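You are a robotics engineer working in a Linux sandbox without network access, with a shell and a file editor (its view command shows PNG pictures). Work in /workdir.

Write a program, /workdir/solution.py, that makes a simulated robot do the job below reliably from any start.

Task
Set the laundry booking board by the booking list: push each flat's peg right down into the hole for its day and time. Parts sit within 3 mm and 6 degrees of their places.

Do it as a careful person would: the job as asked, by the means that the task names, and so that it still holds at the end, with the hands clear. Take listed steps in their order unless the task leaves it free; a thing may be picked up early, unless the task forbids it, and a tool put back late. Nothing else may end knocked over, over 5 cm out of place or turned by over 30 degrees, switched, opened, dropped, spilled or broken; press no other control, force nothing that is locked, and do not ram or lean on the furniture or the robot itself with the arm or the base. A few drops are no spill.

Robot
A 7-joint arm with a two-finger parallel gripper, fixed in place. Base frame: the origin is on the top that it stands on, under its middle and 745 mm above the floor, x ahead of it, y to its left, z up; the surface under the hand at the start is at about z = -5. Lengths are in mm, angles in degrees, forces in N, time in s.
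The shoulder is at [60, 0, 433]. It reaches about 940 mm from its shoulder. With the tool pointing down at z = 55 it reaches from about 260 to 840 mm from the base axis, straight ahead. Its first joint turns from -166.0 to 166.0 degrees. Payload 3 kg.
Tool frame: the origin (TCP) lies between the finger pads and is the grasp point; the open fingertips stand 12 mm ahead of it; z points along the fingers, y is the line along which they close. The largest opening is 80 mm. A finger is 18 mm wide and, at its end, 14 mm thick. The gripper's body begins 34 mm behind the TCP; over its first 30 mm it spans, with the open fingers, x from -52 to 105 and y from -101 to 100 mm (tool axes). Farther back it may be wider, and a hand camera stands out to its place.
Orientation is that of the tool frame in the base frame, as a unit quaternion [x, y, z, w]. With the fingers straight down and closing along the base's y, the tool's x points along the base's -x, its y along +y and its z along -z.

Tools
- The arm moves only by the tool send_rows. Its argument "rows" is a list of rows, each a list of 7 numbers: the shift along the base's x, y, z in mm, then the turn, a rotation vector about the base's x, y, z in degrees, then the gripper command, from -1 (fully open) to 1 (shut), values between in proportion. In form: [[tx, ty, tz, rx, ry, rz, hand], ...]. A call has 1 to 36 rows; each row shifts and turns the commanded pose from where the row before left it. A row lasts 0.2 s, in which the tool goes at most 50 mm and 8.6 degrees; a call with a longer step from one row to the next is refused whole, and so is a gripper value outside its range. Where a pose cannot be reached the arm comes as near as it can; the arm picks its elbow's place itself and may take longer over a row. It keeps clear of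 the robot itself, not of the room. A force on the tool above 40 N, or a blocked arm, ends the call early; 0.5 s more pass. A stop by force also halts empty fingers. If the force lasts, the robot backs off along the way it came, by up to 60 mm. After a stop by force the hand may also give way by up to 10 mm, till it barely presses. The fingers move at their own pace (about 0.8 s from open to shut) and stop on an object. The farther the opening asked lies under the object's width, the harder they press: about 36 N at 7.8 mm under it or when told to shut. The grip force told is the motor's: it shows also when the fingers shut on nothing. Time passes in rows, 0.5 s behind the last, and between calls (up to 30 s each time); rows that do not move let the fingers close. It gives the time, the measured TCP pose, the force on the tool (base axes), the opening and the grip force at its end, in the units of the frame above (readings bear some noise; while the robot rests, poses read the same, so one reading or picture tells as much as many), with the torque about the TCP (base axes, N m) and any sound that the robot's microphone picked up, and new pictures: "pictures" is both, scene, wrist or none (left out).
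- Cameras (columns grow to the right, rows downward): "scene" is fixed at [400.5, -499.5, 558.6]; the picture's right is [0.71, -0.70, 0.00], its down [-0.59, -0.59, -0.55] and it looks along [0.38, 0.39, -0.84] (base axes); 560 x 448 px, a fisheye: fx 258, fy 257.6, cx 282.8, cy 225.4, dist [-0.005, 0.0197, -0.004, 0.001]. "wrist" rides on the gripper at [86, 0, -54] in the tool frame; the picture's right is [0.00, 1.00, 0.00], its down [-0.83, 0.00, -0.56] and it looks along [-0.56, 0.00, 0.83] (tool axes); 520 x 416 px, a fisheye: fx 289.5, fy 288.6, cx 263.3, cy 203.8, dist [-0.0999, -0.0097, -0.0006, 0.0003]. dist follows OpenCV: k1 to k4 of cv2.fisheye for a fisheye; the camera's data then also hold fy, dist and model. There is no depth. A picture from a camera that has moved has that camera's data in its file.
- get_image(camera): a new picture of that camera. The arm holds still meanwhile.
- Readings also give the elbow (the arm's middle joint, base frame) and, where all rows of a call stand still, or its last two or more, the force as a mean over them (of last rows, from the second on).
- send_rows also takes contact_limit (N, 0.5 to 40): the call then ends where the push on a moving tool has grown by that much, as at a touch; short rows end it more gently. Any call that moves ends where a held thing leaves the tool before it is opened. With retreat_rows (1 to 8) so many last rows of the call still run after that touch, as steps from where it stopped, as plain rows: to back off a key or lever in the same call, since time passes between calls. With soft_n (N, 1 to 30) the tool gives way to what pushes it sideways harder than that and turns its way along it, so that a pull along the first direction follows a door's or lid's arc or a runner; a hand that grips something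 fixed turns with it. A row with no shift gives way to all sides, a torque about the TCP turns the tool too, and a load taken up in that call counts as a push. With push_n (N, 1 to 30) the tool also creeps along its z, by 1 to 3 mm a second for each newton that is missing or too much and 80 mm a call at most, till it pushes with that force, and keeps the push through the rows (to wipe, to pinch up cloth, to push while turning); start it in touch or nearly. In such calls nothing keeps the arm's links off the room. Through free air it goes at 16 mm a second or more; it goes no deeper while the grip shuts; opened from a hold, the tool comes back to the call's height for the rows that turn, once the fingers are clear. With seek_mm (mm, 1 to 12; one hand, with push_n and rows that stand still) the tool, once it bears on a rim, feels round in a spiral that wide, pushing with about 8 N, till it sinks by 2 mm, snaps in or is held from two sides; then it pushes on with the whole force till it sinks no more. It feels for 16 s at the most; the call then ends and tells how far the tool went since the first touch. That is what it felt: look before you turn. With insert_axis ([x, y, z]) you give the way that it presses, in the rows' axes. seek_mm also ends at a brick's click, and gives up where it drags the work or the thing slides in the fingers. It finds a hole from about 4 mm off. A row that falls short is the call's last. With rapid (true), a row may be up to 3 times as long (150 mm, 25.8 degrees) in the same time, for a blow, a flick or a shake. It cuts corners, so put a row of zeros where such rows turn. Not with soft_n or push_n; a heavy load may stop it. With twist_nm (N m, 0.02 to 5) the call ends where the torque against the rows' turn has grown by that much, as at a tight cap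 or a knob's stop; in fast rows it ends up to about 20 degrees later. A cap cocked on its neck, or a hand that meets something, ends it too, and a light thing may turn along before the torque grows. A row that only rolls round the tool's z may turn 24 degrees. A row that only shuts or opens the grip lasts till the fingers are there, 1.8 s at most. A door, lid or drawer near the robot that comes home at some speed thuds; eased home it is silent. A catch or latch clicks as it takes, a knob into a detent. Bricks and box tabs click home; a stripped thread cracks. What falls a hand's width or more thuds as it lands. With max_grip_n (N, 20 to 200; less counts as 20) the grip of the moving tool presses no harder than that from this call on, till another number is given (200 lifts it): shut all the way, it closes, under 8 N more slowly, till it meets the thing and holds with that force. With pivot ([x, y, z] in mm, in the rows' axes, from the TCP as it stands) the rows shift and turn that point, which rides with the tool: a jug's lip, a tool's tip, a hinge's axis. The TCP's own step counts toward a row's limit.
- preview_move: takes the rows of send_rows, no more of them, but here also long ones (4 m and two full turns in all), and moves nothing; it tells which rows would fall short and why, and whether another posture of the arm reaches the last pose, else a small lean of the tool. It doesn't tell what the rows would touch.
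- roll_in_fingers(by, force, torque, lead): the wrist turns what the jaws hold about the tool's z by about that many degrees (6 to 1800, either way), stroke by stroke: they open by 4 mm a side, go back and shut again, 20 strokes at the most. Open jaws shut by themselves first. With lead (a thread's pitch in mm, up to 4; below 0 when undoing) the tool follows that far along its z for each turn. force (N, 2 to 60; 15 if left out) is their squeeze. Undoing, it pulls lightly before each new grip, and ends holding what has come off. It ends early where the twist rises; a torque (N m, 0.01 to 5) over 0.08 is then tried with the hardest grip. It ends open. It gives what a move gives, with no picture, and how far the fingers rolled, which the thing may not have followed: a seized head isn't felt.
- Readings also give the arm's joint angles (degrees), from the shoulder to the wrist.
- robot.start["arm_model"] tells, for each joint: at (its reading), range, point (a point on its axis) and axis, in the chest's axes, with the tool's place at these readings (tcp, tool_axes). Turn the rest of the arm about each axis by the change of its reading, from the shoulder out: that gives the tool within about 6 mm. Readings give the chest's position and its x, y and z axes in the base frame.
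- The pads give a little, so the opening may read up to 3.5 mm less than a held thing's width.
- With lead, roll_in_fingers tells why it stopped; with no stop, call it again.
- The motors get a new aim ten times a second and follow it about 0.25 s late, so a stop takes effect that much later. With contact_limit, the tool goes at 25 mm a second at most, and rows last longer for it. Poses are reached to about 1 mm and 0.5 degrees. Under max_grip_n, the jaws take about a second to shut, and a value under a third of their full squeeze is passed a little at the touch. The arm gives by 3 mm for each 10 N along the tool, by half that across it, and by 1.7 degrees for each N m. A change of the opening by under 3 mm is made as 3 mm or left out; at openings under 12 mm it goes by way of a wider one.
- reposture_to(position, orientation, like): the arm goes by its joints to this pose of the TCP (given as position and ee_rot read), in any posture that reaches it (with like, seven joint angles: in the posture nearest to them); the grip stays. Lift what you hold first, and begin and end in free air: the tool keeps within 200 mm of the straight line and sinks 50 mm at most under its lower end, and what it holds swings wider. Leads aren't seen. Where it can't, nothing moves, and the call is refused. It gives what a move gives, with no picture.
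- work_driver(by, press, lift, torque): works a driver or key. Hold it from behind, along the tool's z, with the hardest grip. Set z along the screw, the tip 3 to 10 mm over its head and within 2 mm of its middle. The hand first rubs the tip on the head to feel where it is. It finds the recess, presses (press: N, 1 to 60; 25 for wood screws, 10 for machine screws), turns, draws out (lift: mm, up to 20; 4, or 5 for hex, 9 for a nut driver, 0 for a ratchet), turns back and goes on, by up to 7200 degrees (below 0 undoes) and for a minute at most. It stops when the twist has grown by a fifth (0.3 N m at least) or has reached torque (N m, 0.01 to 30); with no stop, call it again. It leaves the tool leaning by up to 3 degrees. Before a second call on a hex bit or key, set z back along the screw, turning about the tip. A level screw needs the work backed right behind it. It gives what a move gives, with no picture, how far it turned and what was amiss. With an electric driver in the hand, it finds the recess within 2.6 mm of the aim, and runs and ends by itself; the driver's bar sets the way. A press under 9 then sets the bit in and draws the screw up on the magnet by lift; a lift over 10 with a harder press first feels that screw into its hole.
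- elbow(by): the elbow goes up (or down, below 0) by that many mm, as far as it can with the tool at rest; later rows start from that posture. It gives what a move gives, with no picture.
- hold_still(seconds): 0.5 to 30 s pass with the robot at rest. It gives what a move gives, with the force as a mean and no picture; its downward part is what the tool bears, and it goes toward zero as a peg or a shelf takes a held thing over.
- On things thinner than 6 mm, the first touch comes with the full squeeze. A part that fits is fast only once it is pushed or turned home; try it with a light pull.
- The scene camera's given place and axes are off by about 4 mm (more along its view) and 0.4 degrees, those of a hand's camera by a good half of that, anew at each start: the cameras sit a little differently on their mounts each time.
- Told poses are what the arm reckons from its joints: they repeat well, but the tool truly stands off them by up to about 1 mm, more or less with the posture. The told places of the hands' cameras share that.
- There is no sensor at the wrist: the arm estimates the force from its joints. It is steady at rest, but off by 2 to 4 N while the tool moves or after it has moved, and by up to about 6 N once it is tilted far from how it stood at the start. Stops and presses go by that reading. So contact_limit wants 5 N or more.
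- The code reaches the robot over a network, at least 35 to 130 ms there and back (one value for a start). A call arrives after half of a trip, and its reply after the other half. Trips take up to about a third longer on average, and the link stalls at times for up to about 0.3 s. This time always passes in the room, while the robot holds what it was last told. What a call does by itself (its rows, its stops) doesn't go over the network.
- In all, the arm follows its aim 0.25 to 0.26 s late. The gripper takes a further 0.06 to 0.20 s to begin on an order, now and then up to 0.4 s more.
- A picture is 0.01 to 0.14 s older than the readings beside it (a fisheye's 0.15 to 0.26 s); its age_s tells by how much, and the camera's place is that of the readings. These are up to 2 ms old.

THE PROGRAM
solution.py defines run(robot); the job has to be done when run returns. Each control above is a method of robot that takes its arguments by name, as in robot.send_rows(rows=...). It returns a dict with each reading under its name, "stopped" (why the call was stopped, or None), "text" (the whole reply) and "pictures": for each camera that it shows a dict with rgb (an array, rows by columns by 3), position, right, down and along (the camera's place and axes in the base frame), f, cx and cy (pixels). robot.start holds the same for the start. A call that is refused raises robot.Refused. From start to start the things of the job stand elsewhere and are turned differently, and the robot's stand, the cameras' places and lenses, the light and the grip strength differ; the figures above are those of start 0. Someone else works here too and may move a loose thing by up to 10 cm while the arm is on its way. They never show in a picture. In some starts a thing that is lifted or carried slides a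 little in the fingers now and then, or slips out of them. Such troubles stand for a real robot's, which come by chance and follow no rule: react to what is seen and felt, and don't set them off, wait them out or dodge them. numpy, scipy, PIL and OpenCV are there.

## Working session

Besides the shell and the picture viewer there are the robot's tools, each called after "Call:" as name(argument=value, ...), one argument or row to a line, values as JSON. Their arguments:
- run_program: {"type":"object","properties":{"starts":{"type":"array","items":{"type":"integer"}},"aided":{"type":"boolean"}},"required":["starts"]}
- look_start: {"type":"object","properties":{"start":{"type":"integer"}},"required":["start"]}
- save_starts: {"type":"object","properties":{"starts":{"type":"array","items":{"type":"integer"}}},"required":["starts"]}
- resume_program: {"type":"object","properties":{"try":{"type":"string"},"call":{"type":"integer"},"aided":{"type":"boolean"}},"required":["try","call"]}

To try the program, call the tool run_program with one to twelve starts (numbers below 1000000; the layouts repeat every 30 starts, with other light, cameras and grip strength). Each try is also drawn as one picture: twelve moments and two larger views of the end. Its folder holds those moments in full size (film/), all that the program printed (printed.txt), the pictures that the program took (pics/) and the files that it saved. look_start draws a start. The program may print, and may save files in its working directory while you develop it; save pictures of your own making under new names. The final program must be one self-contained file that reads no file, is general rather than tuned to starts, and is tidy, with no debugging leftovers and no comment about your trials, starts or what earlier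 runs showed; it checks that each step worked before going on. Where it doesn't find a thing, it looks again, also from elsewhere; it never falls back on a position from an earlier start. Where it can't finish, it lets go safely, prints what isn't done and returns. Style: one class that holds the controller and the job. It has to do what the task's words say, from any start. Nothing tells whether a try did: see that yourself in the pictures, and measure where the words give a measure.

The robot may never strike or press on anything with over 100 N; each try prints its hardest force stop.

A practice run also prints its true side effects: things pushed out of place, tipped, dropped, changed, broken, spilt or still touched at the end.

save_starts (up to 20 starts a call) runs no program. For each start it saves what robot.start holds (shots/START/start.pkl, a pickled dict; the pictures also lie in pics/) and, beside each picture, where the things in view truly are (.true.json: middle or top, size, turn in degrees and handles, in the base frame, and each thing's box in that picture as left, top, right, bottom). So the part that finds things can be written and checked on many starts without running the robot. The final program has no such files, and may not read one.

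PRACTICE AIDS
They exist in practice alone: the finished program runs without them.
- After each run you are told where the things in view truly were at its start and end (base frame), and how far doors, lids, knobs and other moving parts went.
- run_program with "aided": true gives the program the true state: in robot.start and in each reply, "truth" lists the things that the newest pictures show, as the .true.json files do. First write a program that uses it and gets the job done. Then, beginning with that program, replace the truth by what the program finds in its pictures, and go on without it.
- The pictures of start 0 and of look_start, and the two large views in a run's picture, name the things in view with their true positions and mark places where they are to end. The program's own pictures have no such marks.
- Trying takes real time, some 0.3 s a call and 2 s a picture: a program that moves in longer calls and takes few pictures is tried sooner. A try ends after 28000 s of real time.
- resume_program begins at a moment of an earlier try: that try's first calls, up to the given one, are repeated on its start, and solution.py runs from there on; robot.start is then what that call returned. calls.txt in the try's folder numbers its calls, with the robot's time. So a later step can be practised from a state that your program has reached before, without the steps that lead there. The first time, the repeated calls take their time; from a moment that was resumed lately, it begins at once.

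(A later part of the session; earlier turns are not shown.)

```bash
cd /workdir && ls && cat build.sh && wc -l src/* dev_tail.py && cat src/00_head.py src/10_geom.py src/20_view.py
```

```text
base.py
build.sh
cam.py
dev_collect.py
dev_tail.py
e1.py
e2.py
e3.py
kin.py
lab.py
lab2.py
lab3.py
lab4.py
lib.py
m1.py
m2.py
m3.py
m4.py
m5.py
pics
runs
sheet.py
shots
show.py
solution.py
src
start0
t1.py
t10.py
t11.py
t12.py
t13.py
t14.py
t15.py
t2.py
t3.py
t4.py
t5.py
t6.py
t7.py
t8.py
t9.py
tr.py
v
#!/bin/bash
cd /workdir; cat src/*.py > solution.py
if [ "$1" != final ]; then cat dev_tail.py >> solution.py; fi
python -c "import solution" && wc -l solution.py
   75 src/00_head.py
  196 src/10_geom.py
  166 src/20_view.py
   91 src/22_list.py
  163 src/24_things.py
  108 src/26_pegs.py
   90 src/28_grasps.py
   21 src/30_class.py
  252 src/40_motion.py
  194 src/50_see.py
  277 src/60_job.py
   60 dev_tail.py
 1693 total
"""Sets the laundry booking board by the booking list.

The hand camera finds the board, the list, the peg blocks and the pegs, and the list is read by
matching its words with the board's headings. A peg that lies or stands on its head is turned
upright over free table, a quarter turn at a time; an upright one is pushed into its hole.
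Lengths are in mm, angles in degrees, forces in N. A pose is a 4 x 4 matrix in the base frame.
"""
import itertools
from types import SimpleNamespace

import cv2
import numpy as np
from scipy.optimize import least_squares, linear_sum_assignment
from scipy.spatial.transform import Rotation

UP = np.array([0.0, 0.0, 1.0])

# The arm: modified Denavit-Hartenberg rows (a, d, alpha), the last one leading to the tool.
LINKS = [(0, 333, 0), (0, 0, -90), (0, 316, 90), (82.5, 0, 90), (-82.5, 384, -90), (0, 0, 90), (88, 0, 90), (0, 207, 0)]
ARM_FOOT = np.array([60.0, 0.0, 100.0])
SHOULDER = np.array([60.0, 0.0, 433.0])
JOINT_SIGN = np.array([1, 1, 1, -1, 1, -1, 1.0])
JOINT_ZERO = np.array([0, 0, 0, 0, 0, 180, 45.0])
JOINT_RANGE = np.array([[-164, 164], [-99, 99], [-164, 164], [6, 174], [-164, 164], [-33, 179], [-209, 119.0]])
# Balls that wrap the links: link, centre in the link's frame, radius. The wrist's come last.
ARM_BALLS = np.array([
    (2, 0, 0, -100, 62), (2, 80, 60, 0, 58), (2, 80, 10, 0, 58), (3, 0, 0, 60, 58), (3, -80, 95, 0, 62),
    (4, 0, 0, -220, 60), (4, 0, 50, -180, 50), (4, 0, 80, -140, 36), (4, 0, 85, -100, 36), (4, 0, 90, -55, 38),
    (4, 0, 75, 0, 58), (5, 0, 0, 0, 58), (5, 85, 30, 0, 58), (5, 85, -10, 0, 56), (6, 0, 0, 75, 50),
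    (6, 42, 42, 85, 36)], float)
WRIST_BALLS = 6
CAMERA_AT = np.array([86.0, 0.0, -54.0])
CAMERA_RAY = np.array([-0.42, 0.0, 0.9075])  # the middle of the part of the picture that the hand leaves free
CAMERA_DOWN_TILT = 25.0                      # the tool's tilt at which that ray points straight down
ARM_MARGIN, WAY_MARGIN = 8.0, 12.0            # the room kept by the links, and by the hand on its way

# The things. Board and block frames lie on the table under their middles; y runs up the board's print.
BOARD_SIZE = np.array([390.0, 220.0, 32.0])
BLOCK_SIZE = np.array([120.0, 186.0, 30.0])
DAYS = ("MON", "TUE", "WED", "THU", "FRI", "SAT", "SUN")
TIMES = ("7-12", "12-17", "17-22")
HOLE_X = -108.0 + 46.0 * np.arange(len(DAYS))
HOLE_Y = 32.0 - 54.0 * np.arange(len(TIMES))
HOLES = np.array([[x, y, BOARD_SIZE[2]] for x in HOLE_X for y in HOLE_Y])
LIST_SIZE = np.array([420.0, 193.0, 265.0])
LIST_LEAN = 30.0
LIST_FOOT = -100.0
DISCS = np.array([[x, 231.0 - 48 * row, 0] for x in (-172.3, 28.9) for row in range(5)])  # on the list's face, by flat
DISC_RADIUS = 20.5
# A peg's place is the middle of its head; its axis points from the stem to the head.
HEAD_RADIUS, HEAD_HALF = 13.0, 10.0
STEM_RADIUS, STEM_LENGTH = 8.0, 22.0
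# Colours beside the grey table's: hue, its drift with the light, saturation and log lightness with their spreads.
# The heads of the flats' pegs come first, in the order of the list.
COLOURS = {
    "red": (33, 1, 1.1, 0.25, -0.3, 0.55), "yellow": (77, 8, 0.85, 0.15, 0.0, 0.42),
    "blue": (-104, -4, 0.8, 0.24, -0.4, 0.55), "green": (144, 5, 0.72, 0.18, -0.3, 0.6),
    "white": (78, 10, 0.07, 0.05, 0.5, 0.35), "orange": (52, 9, 0.97, 0.21, 0.0, 0.43),
    "black": (55, 7, 0.12, 0.16, -1.6, 0.6), "pink": (19, -10, 0.4, 0.1, 0.1, 0.4),
    "purple": (-55, -10, 0.55, 0.18, -0.5, 0.55), "brown": (50, 7, 0.72, 0.14, -0.7, 0.6),
    "brass": (68, 10, 0.9, 0.14, -0.45, 0.52), "table": (0, 0, 0.0, 0.025, -0.1, 0.42),
    "dark wood": (62, 8, 0.52, 0.09, 0.15, 0.35), "pale wood": (71, 10, 0.29, 0.07, 0.25, 0.35)}
FLATS = tuple(COLOURS)[:10]
BRASS, TABLE, WOOD, ANY_HEAD, VIVID, STROKES = range(10, 16)  # the maps that follow the flats' in a view
DARK_DIGITS = ("yellow", "white", "orange", "pink")
# How far a fit may shift a peg along x, y, z and turn it about them.
STANDING, LYING, LOOSE, HELD = (5, 5, 0, 0, 0, 0), (5, 5, 0, 0, 0, 15), (5, 5, 4, 12, 12, 12), (3, 0.3, 3, 0.3, 8, 0.3)

HOVER = 55.0                                  # how far above a grasp or a release the hand stops to look
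TOUCH, PUSH = 8.0, 10.0                       # the force that ends a descent, and the one that seats a peg
MAP_X, MAP_Y = np.arange(-840, 840, 6.0), np.arange(-720, 660, 6.0)  # the map of the table, about the board
SURVEY = [(-380, 120), (-380, -100), (-230, 0), (0, -230), (230, 0), (380, -100), (380, 120)]
FAR_SURVEY = [(400, 290), (480, -280), (200, -340), (-200, -340), (-480, -280), (-400, 290)]


# ---------------------------------------------------------------------------------------------- geometry

def unit(v):
    return v / (np.linalg.norm(v, axis=-1, keepdims=True) + 1e-12)


def heading(angle):
    return np.array([np.cos(np.radians(angle)), np.sin(np.radians(angle)), 0.0])


def bearing(v):
    return np.degrees(np.arctan2(v[1], v[0]))


def angle_between(a, b):
    return np.degrees(np.arccos(np.clip(np.dot(unit(a), unit(b)), -1, 1)))


def wrapped(angle):
    return (angle + 180.0) % 360.0 - 180.0


def make_pose(position, axes):
    pose = np.eye(4)
    pose[:3, :3], pose[:3, 3] = axes, position
    return pose


def flat_pose(x, y, z, yaw):
    return make_pose([x, y, z], np.column_stack([heading(yaw), heading(yaw + 90), UP]))


def shifted(pose, by):
    return make_pose(pose[:3, 3] + by, pose[:3, :3])


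def to_world(pose, points):
    return np.asarray(points, float) @ pose[:3, :3].T + pose[:3, 3]


def to_local(pose, points):
    return (np.asarray(points, float) - pose[:3, 3]) @ pose[:3, :3]


def tool_axes(yaw, tilt):
    """The tool with its camera side toward yaw, its fingers swung that way (camera up) by tilt."""
    ahead, t = heading(yaw), np.radians(tilt)
    x, z = np.cos(t) * ahead + np.sin(t) * UP, np.sin(t) * ahead - np.cos(t) * UP
    return np.column_stack([x, np.cross(z, x), z])


def link_poses(joints):
    """The poses of the seven links and of the tool for each posture: (postures, 8, 4, 4)."""
    joints = np.atleast_2d(joints)
    angles = np.radians(np.column_stack([joints * JOINT_SIGN + JOINT_ZERO, np.full(len(joints), 135.0)]))
    pose, poses = make_pose(ARM_FOOT, np.eye(3)), []
    for (a, d, alpha), angle in zip(LINKS, angles.T):
        ca, sa = np.cos(np.radians(alpha)), np.sin(np.radians(alpha))
        c, s, one = np.cos(angle), np.sin(angle), np.ones_like(angle)
        step = np.array([[c, -s, 0 * one, a * one], [s * ca, c * ca, -sa * one, -sa * d * one],
                         [s * sa, c * sa, ca * one, ca * d * one], [0 * one, 0 * one, 0 * one, one]])
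        pose = pose @ step.transpose(2, 0, 1)
        poses.append(pose)
    return np.stack(poses, 1)


def tool_pose(joints):
    return link_poses(joints)[0, -1]


def postures_for(pose, step=3.0, margin=3.0):
    """All postures that reach a pose, in closed form, with the last joint taken in steps."""
    last = np.arange(JOINT_RANGE[6, 0] + margin, JOINT_RANGE[6, 1] - margin, step)
    wrist_side, shoulder_side = np.repeat([1, -1, 1, -1], len(last)), np.repeat([1, 1, -1, -1], len(last))
    last = np.radians(np.tile(last, 4))
    x6 = np.sin(last)[:, None] * pose[:3, 1] - np.cos(last)[:, None] * pose[:3, 0]
    y6 = -pose[:3, 2]
    reach = pose[:3, 3] + 207 * y6 - 88 * x6 - SHOULDER
    upper, fore = np.hypot(316, 82.5), np.hypot(384, 82.5)

    def dot(a, b):
        return (a * b).sum(-1)

    with np.errstate(invalid="ignore"):
        q4 = -np.arctan2(82.5 * 700, 384 * 316 - 82.5 ** 2) \
            - np.arccos((dot(reach, reach) - upper ** 2 - fore ** 2) / (2 * upper * fore))
        c4, s4 = np.cos(q4)[:, None], np.sin(q4)[:, None]
        across, along = 316 * s4 + 82.5 * c4 - 82.5, 316 * c4 - 82.5 * s4 + 384
        u, w = dot(reach, x6), dot(reach, y6)
        q6 = np.arctan2(u, w) + wrist_side * np.arccos(along[:, 0] / np.hypot(u, w))
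        c6, s6 = np.cos(q6)[:, None], np.sin(q6)[:, None]
        y4, x5 = s6 * x6 + c6 * y6, c6 * x6 - s6 * y6
        x4 = (reach - along * y4) / across
        q5 = np.arctan2(-dot(x5, np.cross(x4, y4)), dot(x5, x4))
        z3, x3 = s4 * x4 + c4 * y4, c4 * x4 - s4 * y4
        q2 = shoulder_side * np.arccos(z3[:, 2])
        q1 = np.arctan2(shoulder_side * z3[:, 1], shoulder_side * z3[:, 0])
        c1, s1 = np.cos(q1), np.sin(q1)
        q3 = np.arctan2(c1 * x3[:, 1] - s1 * x3[:, 0], (c1 * x3[:, 0] + s1 * x3[:, 1]) * np.cos(q2) - np.sin(q2) * x3[:, 2])
        joints = np.degrees(np.column_stack([q1, q2, q3, -q4, q5, np.pi - q6, last]))
        joints[:, 5] = (joints[:, 5] + 90) % 360 - 90
        return joints[((joints > JOINT_RANGE[:, 0] + margin) & (joints < JOINT_RANGE[:, 1] - margin)).all(1)]


def nearest_posture(pose, joints):
    options = postures_for(pose, step=1.0, margin=1.0)
    return options[((options - joints) ** 2).sum(1).argmin()] if len(options) else None


def box_shell(low, high, spacing):
    axes = [np.linspace(a, b, int(np.ceil((b - a) / spacing)) + 1) for a, b in zip(low, high)]
    points = np.stack(np.meshgrid(*axes), -1).reshape(-1, 3)
    return points[(np.isclose(points, low) | np.isclose(points, high)).any(1)]


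def finger_points(opening):
    """Points on the finger at the tool's +y side."""
    profile = [(12, 9, 14), (6, 9, 15), (0, 9, 16), (-6, 9.5, 18), (-13, 10, 22), (-21, 10.5, 27), (-33, 10.5, 27)]
    return np.array([[x * half, opening / 2 + y * thick, z] for z, half, thick in profile
                     for x in (-1, 0, 1) for y in (0, 0.5, 1) if (x, y) != (0, 0.5) or z == 12])


def camera_points():
    along, down = np.array([-0.56, 0, 0.83]), np.array([-0.83, 0, -0.56])
    return CAMERA_AT + box_shell([-24, -15, -42], [24, 20, -5], 13) @ np.array([[0, 1, 0], down, along])


HAND_BODY = np.vstack([box_shell([-32, -101, -100], [32, 101, -34], 17), box_shell([-53, -101, -75], [-52, 101, -46], 17),
                       box_shell([45, -9, -80], [75, 9, -62], 18), camera_points()])


def hand_points(opening):
    finger = finger_points(opening)
    return np.vstack([finger, finger * [1, -1, 1], HAND_BODY])


def cross_axes(axis):
    a = unit(np.cross(axis, np.eye(3)[np.abs(axis).argmin()]))
    return a, np.cross(axis, a)


def circle(centre, axis, radius, count):
    a, b = cross_axes(axis)
    angles = np.arange(count)[:, None] * (2 * np.pi / count)
    return centre + radius * (np.cos(angles) * a + np.sin(angles) * b)


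def peg_points(peg, count=12):
    rims = [(HEAD_HALF, HEAD_RADIUS), (-HEAD_HALF, HEAD_RADIUS), (-HEAD_HALF - STEM_LENGTH, STEM_RADIUS - 1.5)]
    return np.vstack([circle(peg.place + height * peg.axis, peg.axis, radius, count) for height, radius in rims])


def make_peg(place, axis):
    return SimpleNamespace(place=np.array(place, float), axis=unit(np.array(axis, float)))


def carried(pose, peg):
    return make_peg(to_world(pose, peg.place), pose[:3, :3] @ peg.axis)


def outside(*excess):
    """The signed distance to a convex shape, from how far a point lies beyond each pair of its faces."""
    excess = np.array(excess)
    return np.sqrt((np.maximum(excess, 0) ** 2).sum(0)) + np.minimum(excess.max(0), 0)


def box_distance(points, pose, size):
    x, y, z = to_local(pose, points).T
    return outside(np.abs(x) - size[0] / 2, np.abs(y) - size[1] / 2, z - size[2])


def list_distance(points, pose):
    x, y, z = to_local(pose, points).T
    lean = np.radians(LIST_LEAN)
    front = (LIST_FOOT - y) * np.cos(lean) + z * np.sin(lean)
    return outside(np.abs(x) - LIST_SIZE[0] / 2, np.maximum.reduce([front, y - LIST_SIZE[1] / 2, z - LIST_SIZE[2]]))


def peg_distance(points, peg):
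    offset = points - peg.place
    height = offset @ peg.axis
    radius = np.linalg.norm(offset - height[:, None] * peg.axis, axis=1)
    return np.minimum(outside(radius - HEAD_RADIUS, np.abs(height) - HEAD_HALF),
                      outside(radius - STEM_RADIUS, np.abs(height + HEAD_HALF + STEM_LENGTH / 2) - STEM_LENGTH / 2))


def stand_distance(points):
    """The distance to the robot's own plate, foot, first link and pole."""
    x, y, z = points.T
    return np.minimum.reduce([
        outside(np.abs(x + 26) - 175, np.abs(y - 45) - 178, np.abs(z - 88) - 13),
        outside(np.abs(x - 18) - 118, np.abs(y) - 98, z - 170),
        outside(np.hypot(x - SHOULDER[0], y) - 72, z - 500),
        np.hypot(x + 155, y - 180) - 40])


# ---------------------------------------------------------------------------------------------- pictures

def make_view(picture, tool=None, opening=0.0, mount=np.eye(4)):
    """A picture with its camera's pose and lens, and a mask of the pixels that show the room."""
    pose = make_pose(picture["position"], Rotation.from_matrix(
        np.column_stack([picture["right"], picture["down"], picture["along"]])).as_matrix())
    view = SimpleNamespace(rgb=np.asarray(picture["rgb"], np.float32), told=pose, pose=pose @ mount, tool=tool,
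                           focal=np.array([picture["f"], picture.get("fy", picture["f"])], float),
                           centre=np.array([picture["cx"], picture["cy"]], float),
                           dist=np.array(picture.get("dist", [0, 0, 0, 0]), float))
    height, width = view.rgb.shape[:2]
    mask = np.zeros((height, width), np.uint8)
    cv2.circle(mask, (width // 2, height // 2), width // 2 - 6, 1, -1)
    if tool is not None:
        palm = pixels(view, to_world(tool, [[30, y, -34] for y in range(-100, 101, 10)]))
        cv2.fillPoly(mask, [np.int32(np.vstack([palm, [[width, height], [0, height]]]))], 0)
        for side in (1, -1):
            finger = finger_points(opening) * [1, side, 1]
            for part in (finger[finger[:, 2] >= -13], finger[finger[:, 2] <= -13]):
                cv2.fillConvexPoly(mask, cv2.convexHull(np.int32(pixels(view, to_world(tool, part)))), 0)
    view.mask = cv2.erode(mask, np.ones((9, 9), np.uint8), borderValue=0).astype(np.float32)
    return view


def pixels(view, points, pose=None):
    local = to_local(view.pose if pose is None else pose, points)
    radius = np.hypot(local[..., 0], local[..., 1]) + 1e-9
    angle = np.minimum(np.arctan2(radius, local[..., 2]), 1.45)
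    bent = angle * (1 + angle ** 2 * np.polyval(view.dist[::-1], angle ** 2))
    return local[..., :2] * (bent / radius)[..., None] * view.focal + view.centre


def rays(view, spots):
    flat = (np.asarray(spots, float) - view.centre) / view.focal
    bent = np.linalg.norm(flat, axis=-1) + 1e-12
    angles = np.linspace(0, 1.45, 500)
    angle = np.interp(bent, angles * (1 + angles ** 2 * np.polyval(view.dist[::-1], angles ** 2)), angles)
    return np.concatenate([flat * (np.sin(angle) / bent)[..., None], np.cos(angle)[..., None]], -1) @ view.pose[:3, :3].T


def sample(image, spots):
    spots = np.asarray(spots, np.float32)
    grid = spots if spots.ndim == 3 else spots.reshape(-1, 1, 2)
    return cv2.remap(image, grid, None, cv2.INTER_LINEAR).reshape(spots.shape[:-1] + image.shape[2:])


def plane_points(plane, xs, ys):
    return plane[:3, 3] + np.asarray(xs)[None, :, None] * plane[:3, 0] + np.asarray(ys)[:, None, None] * plane[:3, 1]


def flatten(view, plane, xs, ys):
    """The picture as it lies on a plane, rows along ys, and where it is valid."""
    spots = pixels(view, plane_points(plane, xs, ys))
    return sample(view.rgb, spots), sample(view.mask, spots) > 0.99


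def blurred(image, sigma, weight=None):
    if weight is None:
        return cv2.GaussianBlur(image, (0, 0), sigma)
    weight = weight.astype(np.float32)
    share = blurred(weight, sigma) + 1e-6
    return blurred(image * weight[..., None], sigma) / share[..., None] if image.ndim == 3 else blurred(image * weight, sigma) / share


def peak(score):
    """The highest place (column, row) of a map, between its cells, and its value."""
    row, column = np.unravel_index(score.argmax(), score.shape)
    place = np.array([column, row], float)
    if 0 < row < score.shape[0] - 1 and 0 < column < score.shape[1] - 1:
        for k, (a, b, c) in enumerate((score[row, column - 1:column + 2], score[row - 1:row + 2, column])):
            place[k] += 0.5 * (a - c) / min(a - 2 * b + c, -1e-9)
    return place, score[row, column]


def best_match(image, plane, xs, ys, pattern, radius, yaws):
    """Where on the plane, and how turned, a pattern (a function of x and y) answers most to a flattened picture."""
    step = xs[1] - xs[0]
    count = int(radius / step)
    x, y = np.meshgrid(*[np.arange(-count, count + 1) * step] * 2)
    best = (-np.inf, None)
    for yaw in yaws:
        c, s = heading(yaw)[:2]
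        kernel = pattern(c * x + s * y, c * y - s * x).astype(np.float32)
        score = sum(cv2.filter2D(layer, -1, part, borderType=cv2.BORDER_CONSTANT) for layer, part in zip(image, kernel))
        place, value = peak(score)
        if value > best[0]:
            best = (value, plane @ flat_pose(xs[0] + place[0] * step, ys[0] + place[1] * step, 0, yaw))
    return best


# ---------------------------------------------------------------------------------------------- the board

def board_pattern(x, y):
    """Weights for a map of dark dots and for one of paleness."""
    dx, dy = np.abs(x[..., None] - HOLE_X).min(-1), np.abs(y[..., None] - HOLE_Y).min(-1)
    holes = np.exp(-(dx ** 2 + dy ** 2) / 50)
    edge = np.maximum(np.abs(x) - BOARD_SIZE[0] / 2, np.abs(y) - BOARD_SIZE[1] / 2)
    inside, rim, around = edge < 0, (edge < 0) & (edge > -20), (edge > 0) & (edge < 18)
    return np.array([holes / holes.sum() - inside / inside.sum(), 0.5 * (rim / rim.sum() - around / around.sum())])


def spot_board(view, table_z):
    """The board's rough pose from one picture, and how well it fits."""
    plane = flat_pose(0, 0, table_z + BOARD_SIZE[2], 0)
    xs, ys = np.arange(-400, 1000, 4.0), np.arange(-900, 900, 4.0)
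    image, valid = flatten(view, plane, xs, ys)
    light = np.log(image.mean(2) + 12)
    dots = np.clip(cv2.morphologyEx(light, cv2.MORPH_BLACKHAT, np.ones((8, 8), np.uint8)), 0, 1) * valid
    pale = (light - blurred(light, 25, valid)) * valid
    value, pose = best_match([dots, np.clip(pale, -0.4, 0.4)], plane, xs, ys, board_pattern, 250, range(0, 360, 3))
    return value, shifted(pose, -BOARD_SIZE[2] * UP)


def ring_kernel(radius, step):
    reach = np.arange(-int((radius + 4) / step), int((radius + 4) / step) + 1) * step
    off = np.hypot(*np.meshgrid(reach, reach)) - radius
    kernel = off * np.exp(-off ** 2 / 2.5)
    return (np.maximum(kernel, 0) / np.maximum(kernel, 0).sum() + np.minimum(kernel, 0) / np.maximum(-kernel, 0).sum()).astype(np.float32)


def spot_holes(view, board, reach=8.0):
    """The open holes that a picture shows near where they are expected: their numbers and their pixels."""
    step, plane = 0.5, shifted(board, BOARD_SIZE[2] * UP)
    xs, ys = np.arange(-140, 200, step), np.arange(-108, 64, step)
    image, valid = flatten(view, plane, xs, ys)
    image = image / (cv2.dilate(blurred(image, 3), np.ones((61, 61), np.uint8)) + 5)
    score = cv2.filter2D(image[..., 0], -1, ring_kernel(8.3, step)) + cv2.filter2D(image[..., 2], -1, ring_kernel(11.5, step))
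    found, span = [], int(reach / step)
    for number, (x, y, _) in enumerate(HOLES):
        column, row = int(round((x - xs[0]) / step)), int(round((y - ys[0]) / step))
        place, value = peak(score[row - span:row + span + 1, column - span:column + span + 1])
        at = np.int32(np.round(place + [column - span, row - span]))
        window = np.s_[max(at[1] - 26, 0):at[1] + 27, max(at[0] - 26, 0):at[0] + 27]
        point = to_world(plane, [x + (place[0] - span) * step, y + (place[1] - span) * step, 0])
        steep = unit(view.pose[:3, 3] - point)[2] > 0.45
        if value > 0.4 and steep and valid[window].all() and np.abs(place - span).max() < span:
            found.append((number, pixels(view, point)))
    return np.array([n for n, _ in found], int), np.reshape([p for _, p in found], (-1, 2))


def nudge(values):
    """A small change of pose, from three shifts and a rotation vector."""
    return make_pose(values[:3], Rotation.from_rotvec(values[3:6], degrees=True).as_matrix())


def fit_board(views, board, mount, reach, whole=False):
    """The board's pose from its holes and how many of them fit; with whole, its height and the camera's mount too."""
    seen = [spot_holes(view, board, reach) for view in views]
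    spread = np.concatenate([[20, 20, 6 * whole, 0, 0, 5], whole * np.array([3, 3, 3, 0.5, 0.5, 0.5]),
                             np.full(3 * len(views), 0.35 * whole)])
    free = spread > 0

    def unpack(values):
        change = np.zeros(len(spread))
        change[free] = values * spread[free]
        return board @ nudge(change), mount @ nudge(change[6:]), change[12:].reshape(-1, 3)

    def misses(values):
        pose, seat, sways = unpack(values)
        return np.vstack([pixels(view, to_world(pose, HOLES[numbers]), shifted(view.told @ seat, sway)) - spots
                          for view, sway, (numbers, spots) in zip(views, sways, seen)])

    values = least_squares(lambda v: np.append(misses(v) / 0.3, v), np.zeros(free.sum()), loss="soft_l1").x
    return *unpack(values)[:2], int((np.linalg.norm(misses(values), axis=1) < (1.0 if whole else 2.5)).sum())
```

```bash
cd /workdir && cat src/22_list.py src/24_things.py src/26_pegs.py
```

```text
# ---------------------------------------------------------------------------------------------- the list

def list_face(pose):
    """The printed face of the list: x to the right, y up the sheet from its lower edge."""
    return pose @ make_pose([0, LIST_FOOT, 0], Rotation.from_euler("x", 90 - LIST_LEAN, degrees=True).as_matrix())


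def disc_pattern(x, y):
    off = np.hypot(x[..., None] - DISCS[:, 0], y[..., None] + 135 - DISCS[:, 1]).min(-1)
    disc, around = (off > 11) & (off < 19), (off > 21) & (off < 26)
    return np.array([around / around.sum() - disc / disc.sum()])


def spot_discs(view, pose, reach):
    """The flats' discs that a picture shows near where they are expected: their numbers and their pixels."""
    face, xs, ys = list_face(pose), np.arange(-230, 90, 1.0), np.arange(-20, 280, 1.0)
    image, valid = flatten(view, face, xs, ys)
    score = cv2.filter2D(np.log(image.min(2) + 25), -1, ring_kernel(DISC_RADIUS, 1.0))
    found = []
    for number, (x, y, _) in enumerate(DISCS):
        column, row = int(round(x - xs[0])), int(round(y - ys[0]))
        place, value = peak(score[row - reach:row + reach + 1, column - reach:column + reach + 1])
        if value > 0.25 and valid[row - 24:row + 25, column - 24:column + 25].all():
            found.append((number, pixels(view, to_world(face, [xs[column] + place[0] - reach, ys[row] + place[1] - reach, 0]))))
    return np.array([n for n, _ in found], int), np.reshape([p for _, p in found], (-1, 2))


def fit_list(view, pose):
    """The pose of the list from its discs, beginning with a rough one; None if they are not there."""
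    for reach in (18, 8, 5):
        numbers, spots = spot_discs(view, pose, reach)
        if len(numbers) < 6:
            return None
        fit = least_squares(lambda v: (pixels(view, to_world(list_face(pose @ flat_pose(v[0], v[1], 0, v[2])), DISCS[numbers]))
                                       - spots).ravel(), np.zeros(3), loss="soft_l1")
        pose = pose @ flat_pose(fit.x[0], fit.x[1], 0, fit.x[2])
    return pose if np.median(np.abs(fit.fun)) < 1.5 else None


def spot_list(view, board):
    """The pose of the list, which stands somewhere behind the board, or None."""
    guesses, xs, ys = [], np.arange(-420, 420, 3.0), np.arange(-60, 340, 3.0)
    for y, yaw in itertools.product(range(180, 350, 15), range(-18, 19, 4)):
        pose = board @ flat_pose(0, y, 0, yaw)
        image, valid = flatten(view, list_face(pose), xs, ys)
        light = np.log(image.min(2) + 25)
        value, match = best_match([(light - blurred(light, 8, valid)) * valid], np.eye(4), xs, ys, disc_pattern, 230, [0])
        guesses.append((value - 0.004 * abs(match[1, 3] - 135), pose @ flat_pose(match[0, 3], 0, 0, 0)))
    fits = (fit_list(view, pose) for _, pose in sorted(guesses, key=lambda guess: -guess[0])[:8])
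    return next((pose for pose in fits if pose is not None), None)


def word_shape(view, plane, left, right, middle, half_height):
    """The print inside a box, cut to its own extent and brought to one size; None if it is not in view."""
    image, valid = flatten(view, plane, np.arange(left, right, 0.4), np.arange(middle + half_height, middle - half_height, -0.4))
    if not valid.all():
        return None
    light = blurred(image[..., 1], 1.0)
    ink = np.clip(1 - light / cv2.morphologyEx(light, cv2.MORPH_CLOSE, np.ones((25, 25), np.uint8)), 0, 1)
    ink = np.clip(ink / (np.percentile(ink, 95) + 1e-6), 0, 1)
    rows = np.flatnonzero((ink > 0.6).mean(1) > 0.1)
    if len(rows) < 10:
        return None
    band = ink[rows[0]:rows[-1] + 1]
    ruled = (np.minimum(ink[:3].mean(0), ink[-3:].mean(0)) > 0.15).astype(np.uint8)
    columns = np.flatnonzero(((band > 0.6).sum(0) > 1) & (cv2.dilate(ruled[None], np.ones((1, 5), np.uint8))[0] == 0))
    if len(columns) < 10:
        return None
    shape = blurred(cv2.resize(band[:, columns[0]:columns[-1] + 1], (72, 24), interpolation=cv2.INTER_AREA), 1.2)
    return unit((shape - shape.mean()).ravel())


def headings(views, board):
    """The shapes of the board's day and time headings, as means over the pictures that show them."""
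    plane = shifted(board, BOARD_SIZE[2] * UP)
    boxes = [(x - 22, x + 22, 69, 9) for x in HOLE_X] + [(-191, -134, y, 12) for y in HOLE_Y]
    shapes = [[s for s in (word_shape(view, plane, *box) for view in views) if s is not None] for box in boxes]
    return np.array([unit(np.sum(s, 0)) for s in shapes]) if all(shapes) else None


def list_matches(view, pose, shapes):
    """For each flat, how well its day and its time match each heading; zeros where they are not in view."""
    face, matches = list_face(pose), np.zeros((len(FLATS), len(shapes)))
    for number, (x, y, _) in enumerate(DISCS):
        for part, (left, right) in ((np.s_[:len(DAYS)], (23, 92)), (np.s_[len(DAYS):], (92, 172))):
            shape = word_shape(view, face, x + left, x + right, y, 16)
            if shape is not None:
                matches[number, part] = shapes[part] @ shape
    return matches


# ---------------------------------------------------------------------------------------------- colours and outlines

def table_colour(view, board):
    image, valid = flatten(view, board, np.arange(-450, 450, 5.0), np.arange(-300, -120, 5.0))
    colours = image[valid]
    tint = np.log(colours + 10) - np.log(colours + 10).mean(1, keepdims=True)
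    return np.median(colours[np.abs(tint - np.median(tint, 0)).max(1) < 0.05], 0)


def add_materials(view, grey):
    """Gives a view its colours in units of the table's and, for each material, a map of how likely it is."""
    view.colours = (view.rgb / grey).astype(np.float32)
    red, green, blue = blurred(view.colours, 0.6).transpose(2, 0, 1)
    level = (red + green + blue) / 3 + 0.06
    a, b = (red - green) / 2 ** 0.5 / level, (red + green - 2 * blue) / 6 ** 0.5 / level
    noise, light, likely = 0.012 / level, np.log(level), []
    for hue, drift, saturation, spread, lightness, shading in COLOURS.values():
        lighter = light - lightness
        angle, expected = np.radians(hue + drift * lighter), saturation * np.exp(-0.4 * np.maximum(lighter, -0.8))
        along, across = spread + noise, 0.02 + 0.025 * expected + noise
        c, s = np.cos(angle), np.sin(angle)
        off = ((a * c + b * s - expected) / along) ** 2 + ((b * c - a * s) / across) ** 2 + (lighter / shading) ** 2
        likely.append((1 + off / 5) ** -4 / (along * across * shading))
    likely = np.array(likely[:WOOD] + [sum(likely[WOOD:])], np.float32)
    likely /= likely.sum(0)
    heads = likely[:len(FLATS)].sum(0)
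    vivid = heads - likely[FLATS.index("white")] - likely[FLATS.index("black")]
    pen = cv2.getStructuringElement(cv2.MORPH_ELLIPSE, (7, 7))
    strokes = np.maximum(cv2.morphologyEx(np.log(view.colours.min(2) + 0.2), cv2.MORPH_TOPHAT, pen),
                         cv2.morphologyEx(np.log(view.colours.max(2) + 0.2), cv2.MORPH_BLACKHAT, pen))
    view.materials = [*likely, heads, vivid, np.clip(2 * strokes - 0.2, 0, 1)]
    return view


def box_faces(pose, size):
    """A solid as rows of an outward normal and an offset."""
    normals = np.vstack([pose[:3, :3].T, -pose[:3, :3].T])
    return np.column_stack([normals, normals @ pose[:3, 3] + [size[0] / 2, size[1] / 2, size[2], size[0] / 2, size[1] / 2, 50]])


def list_faces(pose):
    face = list_face(pose)
    return np.vstack([box_faces(pose, LIST_SIZE + [0, 8, 0]), [*face[:3, 2], face[:3, 2] @ face[:3, 3]]])


def in_sight(view, points, solids):
    """Which points lie in the free part of the picture and behind none of the solids."""
    seen = sample(view.mask, pixels(view, points)) > 0.99
    for faces in solids:
        here = points @ faces[:, :3].T - faces[:, 3] + 0.7
        there = view.pose[:3, 3] @ faces[:, :3].T - faces[:, 3] + 0.7
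        crossing = here / (here - there + 1e-9)
        enter, leave = np.where(here > 0, crossing, 0).max(-1), np.where(there > 0, crossing, 1).min(-1)
        seen &= (enter > leave) | ((here > 0) & (there > 0)).any(-1)
    return seen


def trace(view, outline, solids, reach):
    """Seeks the edges near an outline (points, tangents as long as their spacing, outward directions, materials).

    Returns, for the points in sight: the point, its normal in the picture, the edge's offset along that normal,
    how clear the edge is (0 to 1), the length that the point stands for, and the size of a pixel there.
    """
    points, tangents, outward, materials = (part[in_sight(view, outline[0], solids)] for part in outline)
    if not len(points):
        return None
    ray = points - view.pose[:3, 3]
    normals = np.cross(tangents, unit(ray))
    lengths = np.linalg.norm(normals, axis=1)
    normals = unit(normals) * np.sign((normals * outward).sum(1))[:, None]
    pixel = np.linalg.norm(ray, axis=1) / view.focal[0]
    count = int(np.ceil(2 * reach / pixel.mean())) + 2
    steps = np.arange(-count - 4, count + 5) * 0.5
    start = pixels(view, points)
    spots = start[:, None] + steps[:, None] * (pixels(view, points + pixel[:, None] * normals) - start)[:, None]
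    tone, share = np.sqrt(sample(view.colours, spots) + 0.02), np.zeros(spots.shape[:2])
    for material in set(materials):
        share[materials == material] = sample(view.materials[material], spots[materials == material])
    change = tone[:, 6:-2] - tone[:, 2:-6]
    contrast = np.linalg.norm(2.5 * change - 1.5 * change.mean(-1, keepdims=True), axis=-1) / (tone[:, 4:-4].mean(-1) + 0.3)
    crest = (contrast[:, 1:-1] >= contrast[:, :-2]) & (contrast[:, 1:-1] >= contrast[:, 2:])
    fitting = np.minimum(0.2 + 1.2 * np.sqrt(np.abs(share[:, :-8])), 1) * (1 - 0.3 * share[:, 8:])
    clear = (np.minimum(contrast / 0.3, 1) * fitting)[:, 1:-1] * crest
    clear *= np.exp(-0.5 * (steps[5:-5] / (0.5 * count)) ** 2)
    rows, best = np.arange(len(points)), clear.argmax(1)
    before, top, after = (contrast[rows, best + k] for k in range(3))
    offset = steps[best + 5] + np.clip(0.25 * (before - after) / np.minimum(before - 2 * top + after, -1e-9), -0.25, 0.25)
    return points, normals, offset * pixel, clear[rows, best], lengths, pixel


def fit_step(views, outline_from, solids, centre, freedom, reach):
    """The shift and the turn about a centre that bring an outline onto the pictures' edges, and how well it lay."""
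    traces = [trace(view, outline_from(view.pose[:3, 3]), solids, reach) for view in views]
    if not any(traces):
        return np.zeros(3), np.eye(3), SimpleNamespace(quality=0.0, length=0.0)
    points, normals, offsets, clear, lengths, pixel = (np.concatenate(part) for part in zip(*filter(None, traces)))
    rows = np.column_stack([normals, np.radians(np.cross(points - centre, normals))]) * freedom
    noise = 0.4 + 0.5 * pixel + 0.2 * reach
    motion = np.zeros(6)
    for _ in range(4):
        weights = clear * lengths / 3 / (noise ** 2 + (offsets - rows @ motion) ** 2)
        motion = np.linalg.solve((rows.T * weights) @ rows + np.eye(6), rows.T @ (weights * offsets))
    motion *= freedom
    match = SimpleNamespace(quality=clear @ lengths / (lengths.sum() + 1e-9), length=lengths.sum())
    return motion[:3], Rotation.from_rotvec(motion[3:], degrees=True).as_matrix(), match


# ---------------------------------------------------------------------------------------------- the blocks

def block_outline(pose, eye):
    parts = []
    for axis, side in itertools.product((0, 1), (1, -1)):
        outward, along = side * pose[:3, axis], pose[:3, 1 - axis]
        run = np.arange(6, BLOCK_SIZE[1 - axis] - 4, 6.0) - BLOCK_SIZE[1 - axis] / 2
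        foot = pose[:3, 3] + outward * BLOCK_SIZE[axis] / 2
        height = 0 if (eye - foot) @ outward > 0 else BLOCK_SIZE[2]
        parts += [(foot + height * UP + distance * along, 6 * along, outward, WOOD) for distance in run]
    return [np.array(part) for part in zip(*parts)]


def fit_block(views, pose, solids, reaches):
    for reach in reaches:
        shift, turn, match = fit_step(views, lambda eye: block_outline(pose, eye), solids + [box_faces(pose, BLOCK_SIZE)],
                                      pose[:3, 3], np.array([5, 5, 0, 0, 0, 3.0]), reach)
        pose = make_pose(pose[:3, 3] + shift, turn @ pose[:3, :3])
    return pose, match


def block_pattern(x, y):
    edge = np.maximum(np.abs(x) - BLOCK_SIZE[0] / 2, np.abs(y) - BLOCK_SIZE[1] / 2)
    inside, around = edge < 0, (edge > 0) & (edge < 24)
    return np.array([inside / inside.sum() - around / around.sum()])


def overhead(views, plane, xs, ys, solids, materials):
    """Maps of materials on a plane, as means over the pictures, and how much of each cell was seen."""
    points = plane_points(plane, xs, ys)
    total, seen = np.zeros((len(materials),) + points.shape[:2], np.float32), np.zeros(points.shape[:2], np.float32)
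    for view in views:
        ray = view.pose[:3, 3] - points
        weight = in_sight(view, points, solids) * unit(ray)[..., 2] ** 2 * 400 / np.maximum(np.linalg.norm(ray, axis=-1), 300)
        spots = pixels(view, points)
        total += weight * np.array([sample(view.materials[material], spots) for material in materials])
        seen += weight
    return total / (seen + 0.02), seen


def spot_blocks(views, board, solids):
    """The poses of the peg blocks that the pictures show."""
    plane, xs, ys = shifted(board, BLOCK_SIZE[2] * UP), np.arange(-680, 680, 4.0), np.arange(-480, 400, 4.0)
    wood, blocks = overhead(views, plane, xs, ys, solids, [WOOD])[0], []
    for _ in range(4):
        value, pose = best_match(wood, plane, xs, ys, block_pattern, 150, range(0, 180, 4))
        pose = shifted(pose, -BLOCK_SIZE[2] * UP)
        wood[0][box_distance(plane_points(plane, xs, ys).reshape(-1, 3), pose, BLOCK_SIZE).reshape(wood[0].shape) < 10] = 0
        pose, match = fit_block(views, pose, solids, (8, 5, 3, 2, 2))
        if value > 0.3 and match.quality > 0.3:
            blocks.append(pose)
        if value < 0.3 or len(blocks) == 2:
            break
    return blocks


# ---------------------------------------------------------------------------------------------- the pegs

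def peg_outline(peg, eye, number):
    """The outline of a peg's head and stem as seen from the eye."""
    axis, height = peg.axis, (eye - peg.place) @ peg.axis
    aside = eye - peg.place - height * axis + 1e-3 * cross_axes(axis)[0]
    u, w, away = unit(aside), np.cross(axis, unit(aside)), np.linalg.norm(aside)
    tip, parts = -HEAD_HALF - STEM_LENGTH + 0.5, []
    for radius, low, high, material in ((HEAD_RADIUS, -HEAD_HALF, HEAD_HALF, number), (STEM_RADIUS, tip, -HEAD_HALF, BRASS)):
        count = int(2 * radius)
        angles = (np.arange(count)[:, None] + 0.5) * 2 * np.pi / count
        radial, round_it = np.cos(angles) * u + np.sin(angles) * w, np.cos(angles) * w - np.sin(angles) * u
        facing = away * np.cos(angles[:, 0]) > radius
        for end, way in ((low, -1), (high, 1)):
            edge = facing != (way * (height - end) > 0)
            rim = radius - (0.9 if end == tip else 0)
            parts.append((peg.place + end * axis + rim * radial[edge], round_it[edge] * 2 * np.pi * rim / count,
                          radial[edge] + way * axis, np.full(edge.sum(), material)))
        if away > radius:
            run = np.linspace(low + 2, high - 2.5, 6)[:, None]
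            for way in (-1, 1):
                normal = radius / away * u + way * np.sqrt(1 - (radius / away) ** 2) * w
                parts.append((peg.place + run * axis + radius * normal, np.tile(axis * (high - low) / 6, (6, 1)),
                              np.tile(normal, (6, 1)), np.full(6, material)))
    outline = [np.concatenate(part) for part in zip(*parts)]
    toward = outline[0] + np.arange(2, 36, 3.0)[:, None, None] * unit(eye - outline[0])
    free = peg_distance(toward.reshape(-1, 3), peg).reshape(len(toward), -1).min(0) > -0.7
    return [part[free] for part in outline]


def digit_contrast(view, peg, solids):
    """How much lighter (above 0) or darker the print on a peg's top is than its rim; None if it is not in sight."""
    top = peg.place + HEAD_HALF * peg.axis
    points = np.vstack([circle(top, peg.axis, radius, 24) for radius in (11.2, 1.5, 3.5, 5.5, 7.5)])
    if unit(view.pose[:3, 3] - top) @ peg.axis < 0.55 or in_sight(view, points, solids).mean() < 0.9:
        return None
    light = np.log(sample(view.colours, pixels(view, points)).mean(1) + 0.15)
    low, high = np.percentile(light[24:], [6, 94])
    return (high - low) * np.sign(high + low - 2 * np.median(light[:24]))


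def fit_peg(views, peg, number, solids, freedom, reaches):
    """A peg brought onto the pictures; it carries how well it lies there and how much of it they bear out."""
    for reach in reaches:
        shift, turn, match = fit_step(views, lambda eye: peg_outline(peg, eye, number), solids, peg.place, np.array(freedom), reach)
        peg = make_peg(peg.place + shift, turn @ peg.axis)
    digits = [value for value in (digit_contrast(view, peg, solids) for view in views) if value is not None]
    printed = sum(min(50 * abs(value), 35) - 15 for value in digits)
    peg.quality, peg.length, peg.digit = match.quality, match.length, np.mean(digits or [0])
    peg.evidence = ((match.quality - 0.4) * match.length + printed) / max(len(views), 1)
    return peg


def head_shares(views, peg, solids):
    """How well the colour of a peg's head, and of its digit, goes with each flat."""
    radial = circle(np.zeros(3), peg.axis, 1.0, 24)
    points = np.vstack([peg.place + radius * radial + height * peg.axis
                        for radius, height in ((11, HEAD_HALF), (10.5, -HEAD_HALF), (13, -5), (13, 0), (13, 5))])
    normals = np.vstack([0 * radial + peg.axis, 0 * radial - peg.axis, radial, radial, radial])
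    total = np.full(len(FLATS), 1e-6)
    for view in views:
        toward = unit(view.pose[:3, 3] - points)
        stem = np.min([peg_distance(points + run * toward, peg) for run in (6, 12, 18, 24)], 0) < 1.5
        weight = np.maximum((toward * normals).sum(1) - 0.35, 0) * in_sight(view, points, solids) * ~stem
        spots = pixels(view, points)
        shares = np.array([sample(layer, spots) for layer in view.materials[:len(FLATS)]])
        total += shares / (shares.sum(0) + 0.03) @ weight / np.linalg.norm(view.pose[:3, 3] - peg.place)
    total *= np.where(peg.digit * np.array([-1 if flat in DARK_DIGITS else 1 for flat in FLATS]) < -0.3, 0.3, 1)
    return total / total.sum()


def views_of(views, place, most=4):
    """The pictures that show a place best."""
    showing = [view for view in views if sample(view.mask, pixels(view, place[None]))[0] > 0.99]
    return sorted(showing, key=lambda view: np.linalg.norm(view.pose[:3, 3] - place) / unit(view.pose[:3, 3] - place)[2])[:most]


def blob_kernel(inner, outer, step):
    radius = np.hypot(*np.meshgrid(*[np.arange(-10, 11) * step] * 2))
    disc, around = radius < inner, (radius > outer) & (radius < outer + 7)
    return (disc / disc.sum() - around / around.sum()).astype(np.float32)


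def peg_marks(views, plane, xs, ys, solids, grounds):
    """Places that look like a head or a stem, best first: (score, point of the ground, a lying head's offset)."""
    step, points = xs[1] - xs[0], plane_points(plane, xs, ys)
    heads, stems = np.zeros((2,) + grounds.shape, np.float32)
    for height, where in ((15, grounds == 0), (29, grounds == 0), (42, grounds >= 0), (51, grounds > 0), (73, grounds > 0)):
        (vivid, strokes, brass), _ = overhead(views, shifted(plane, height * UP), xs, ys, solids, [VIVID, STROKES, BRASS])
        colour, digit, metal = (np.maximum(cv2.filter2D(layer, -1, blob_kernel(inner, outer, step)), 0) * where
                                for layer, inner, outer in ((vivid, 12, 17), (strokes, 8, 15), (brass, 7, 14)))
        heads, stems = np.maximum(heads, 0.7 * colour + 1.5 * digit), np.maximum(stems, 1.3 * metal)
    marks = []
    for score, offset in ((heads, 0), (stems, HEAD_HALF + STEM_LENGTH / 2)):
        score = score * np.where(grounds == BOARD_SIZE[2], 0.6, 1).astype(np.float32)
        crests = (score == cv2.dilate(score, np.ones((9, 9), np.uint8))) & (score > 0.12)
        marks += [(value, point + ground * UP, offset) for value, point, ground in zip(score[crests], points[crests], grounds[crests])]
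    return sorted(marks, key=lambda mark: -mark[0])


def freedom_of(peg):
    return STANDING if abs(peg.axis[2]) > 0.9999 else LYING if abs(peg.axis[2]) < 1e-6 else LOOSE


def overlap(peg, other):
    return peg_distance(peg.place - np.outer([-5, 5, 15, 26], peg.axis), other).min() < 4
```

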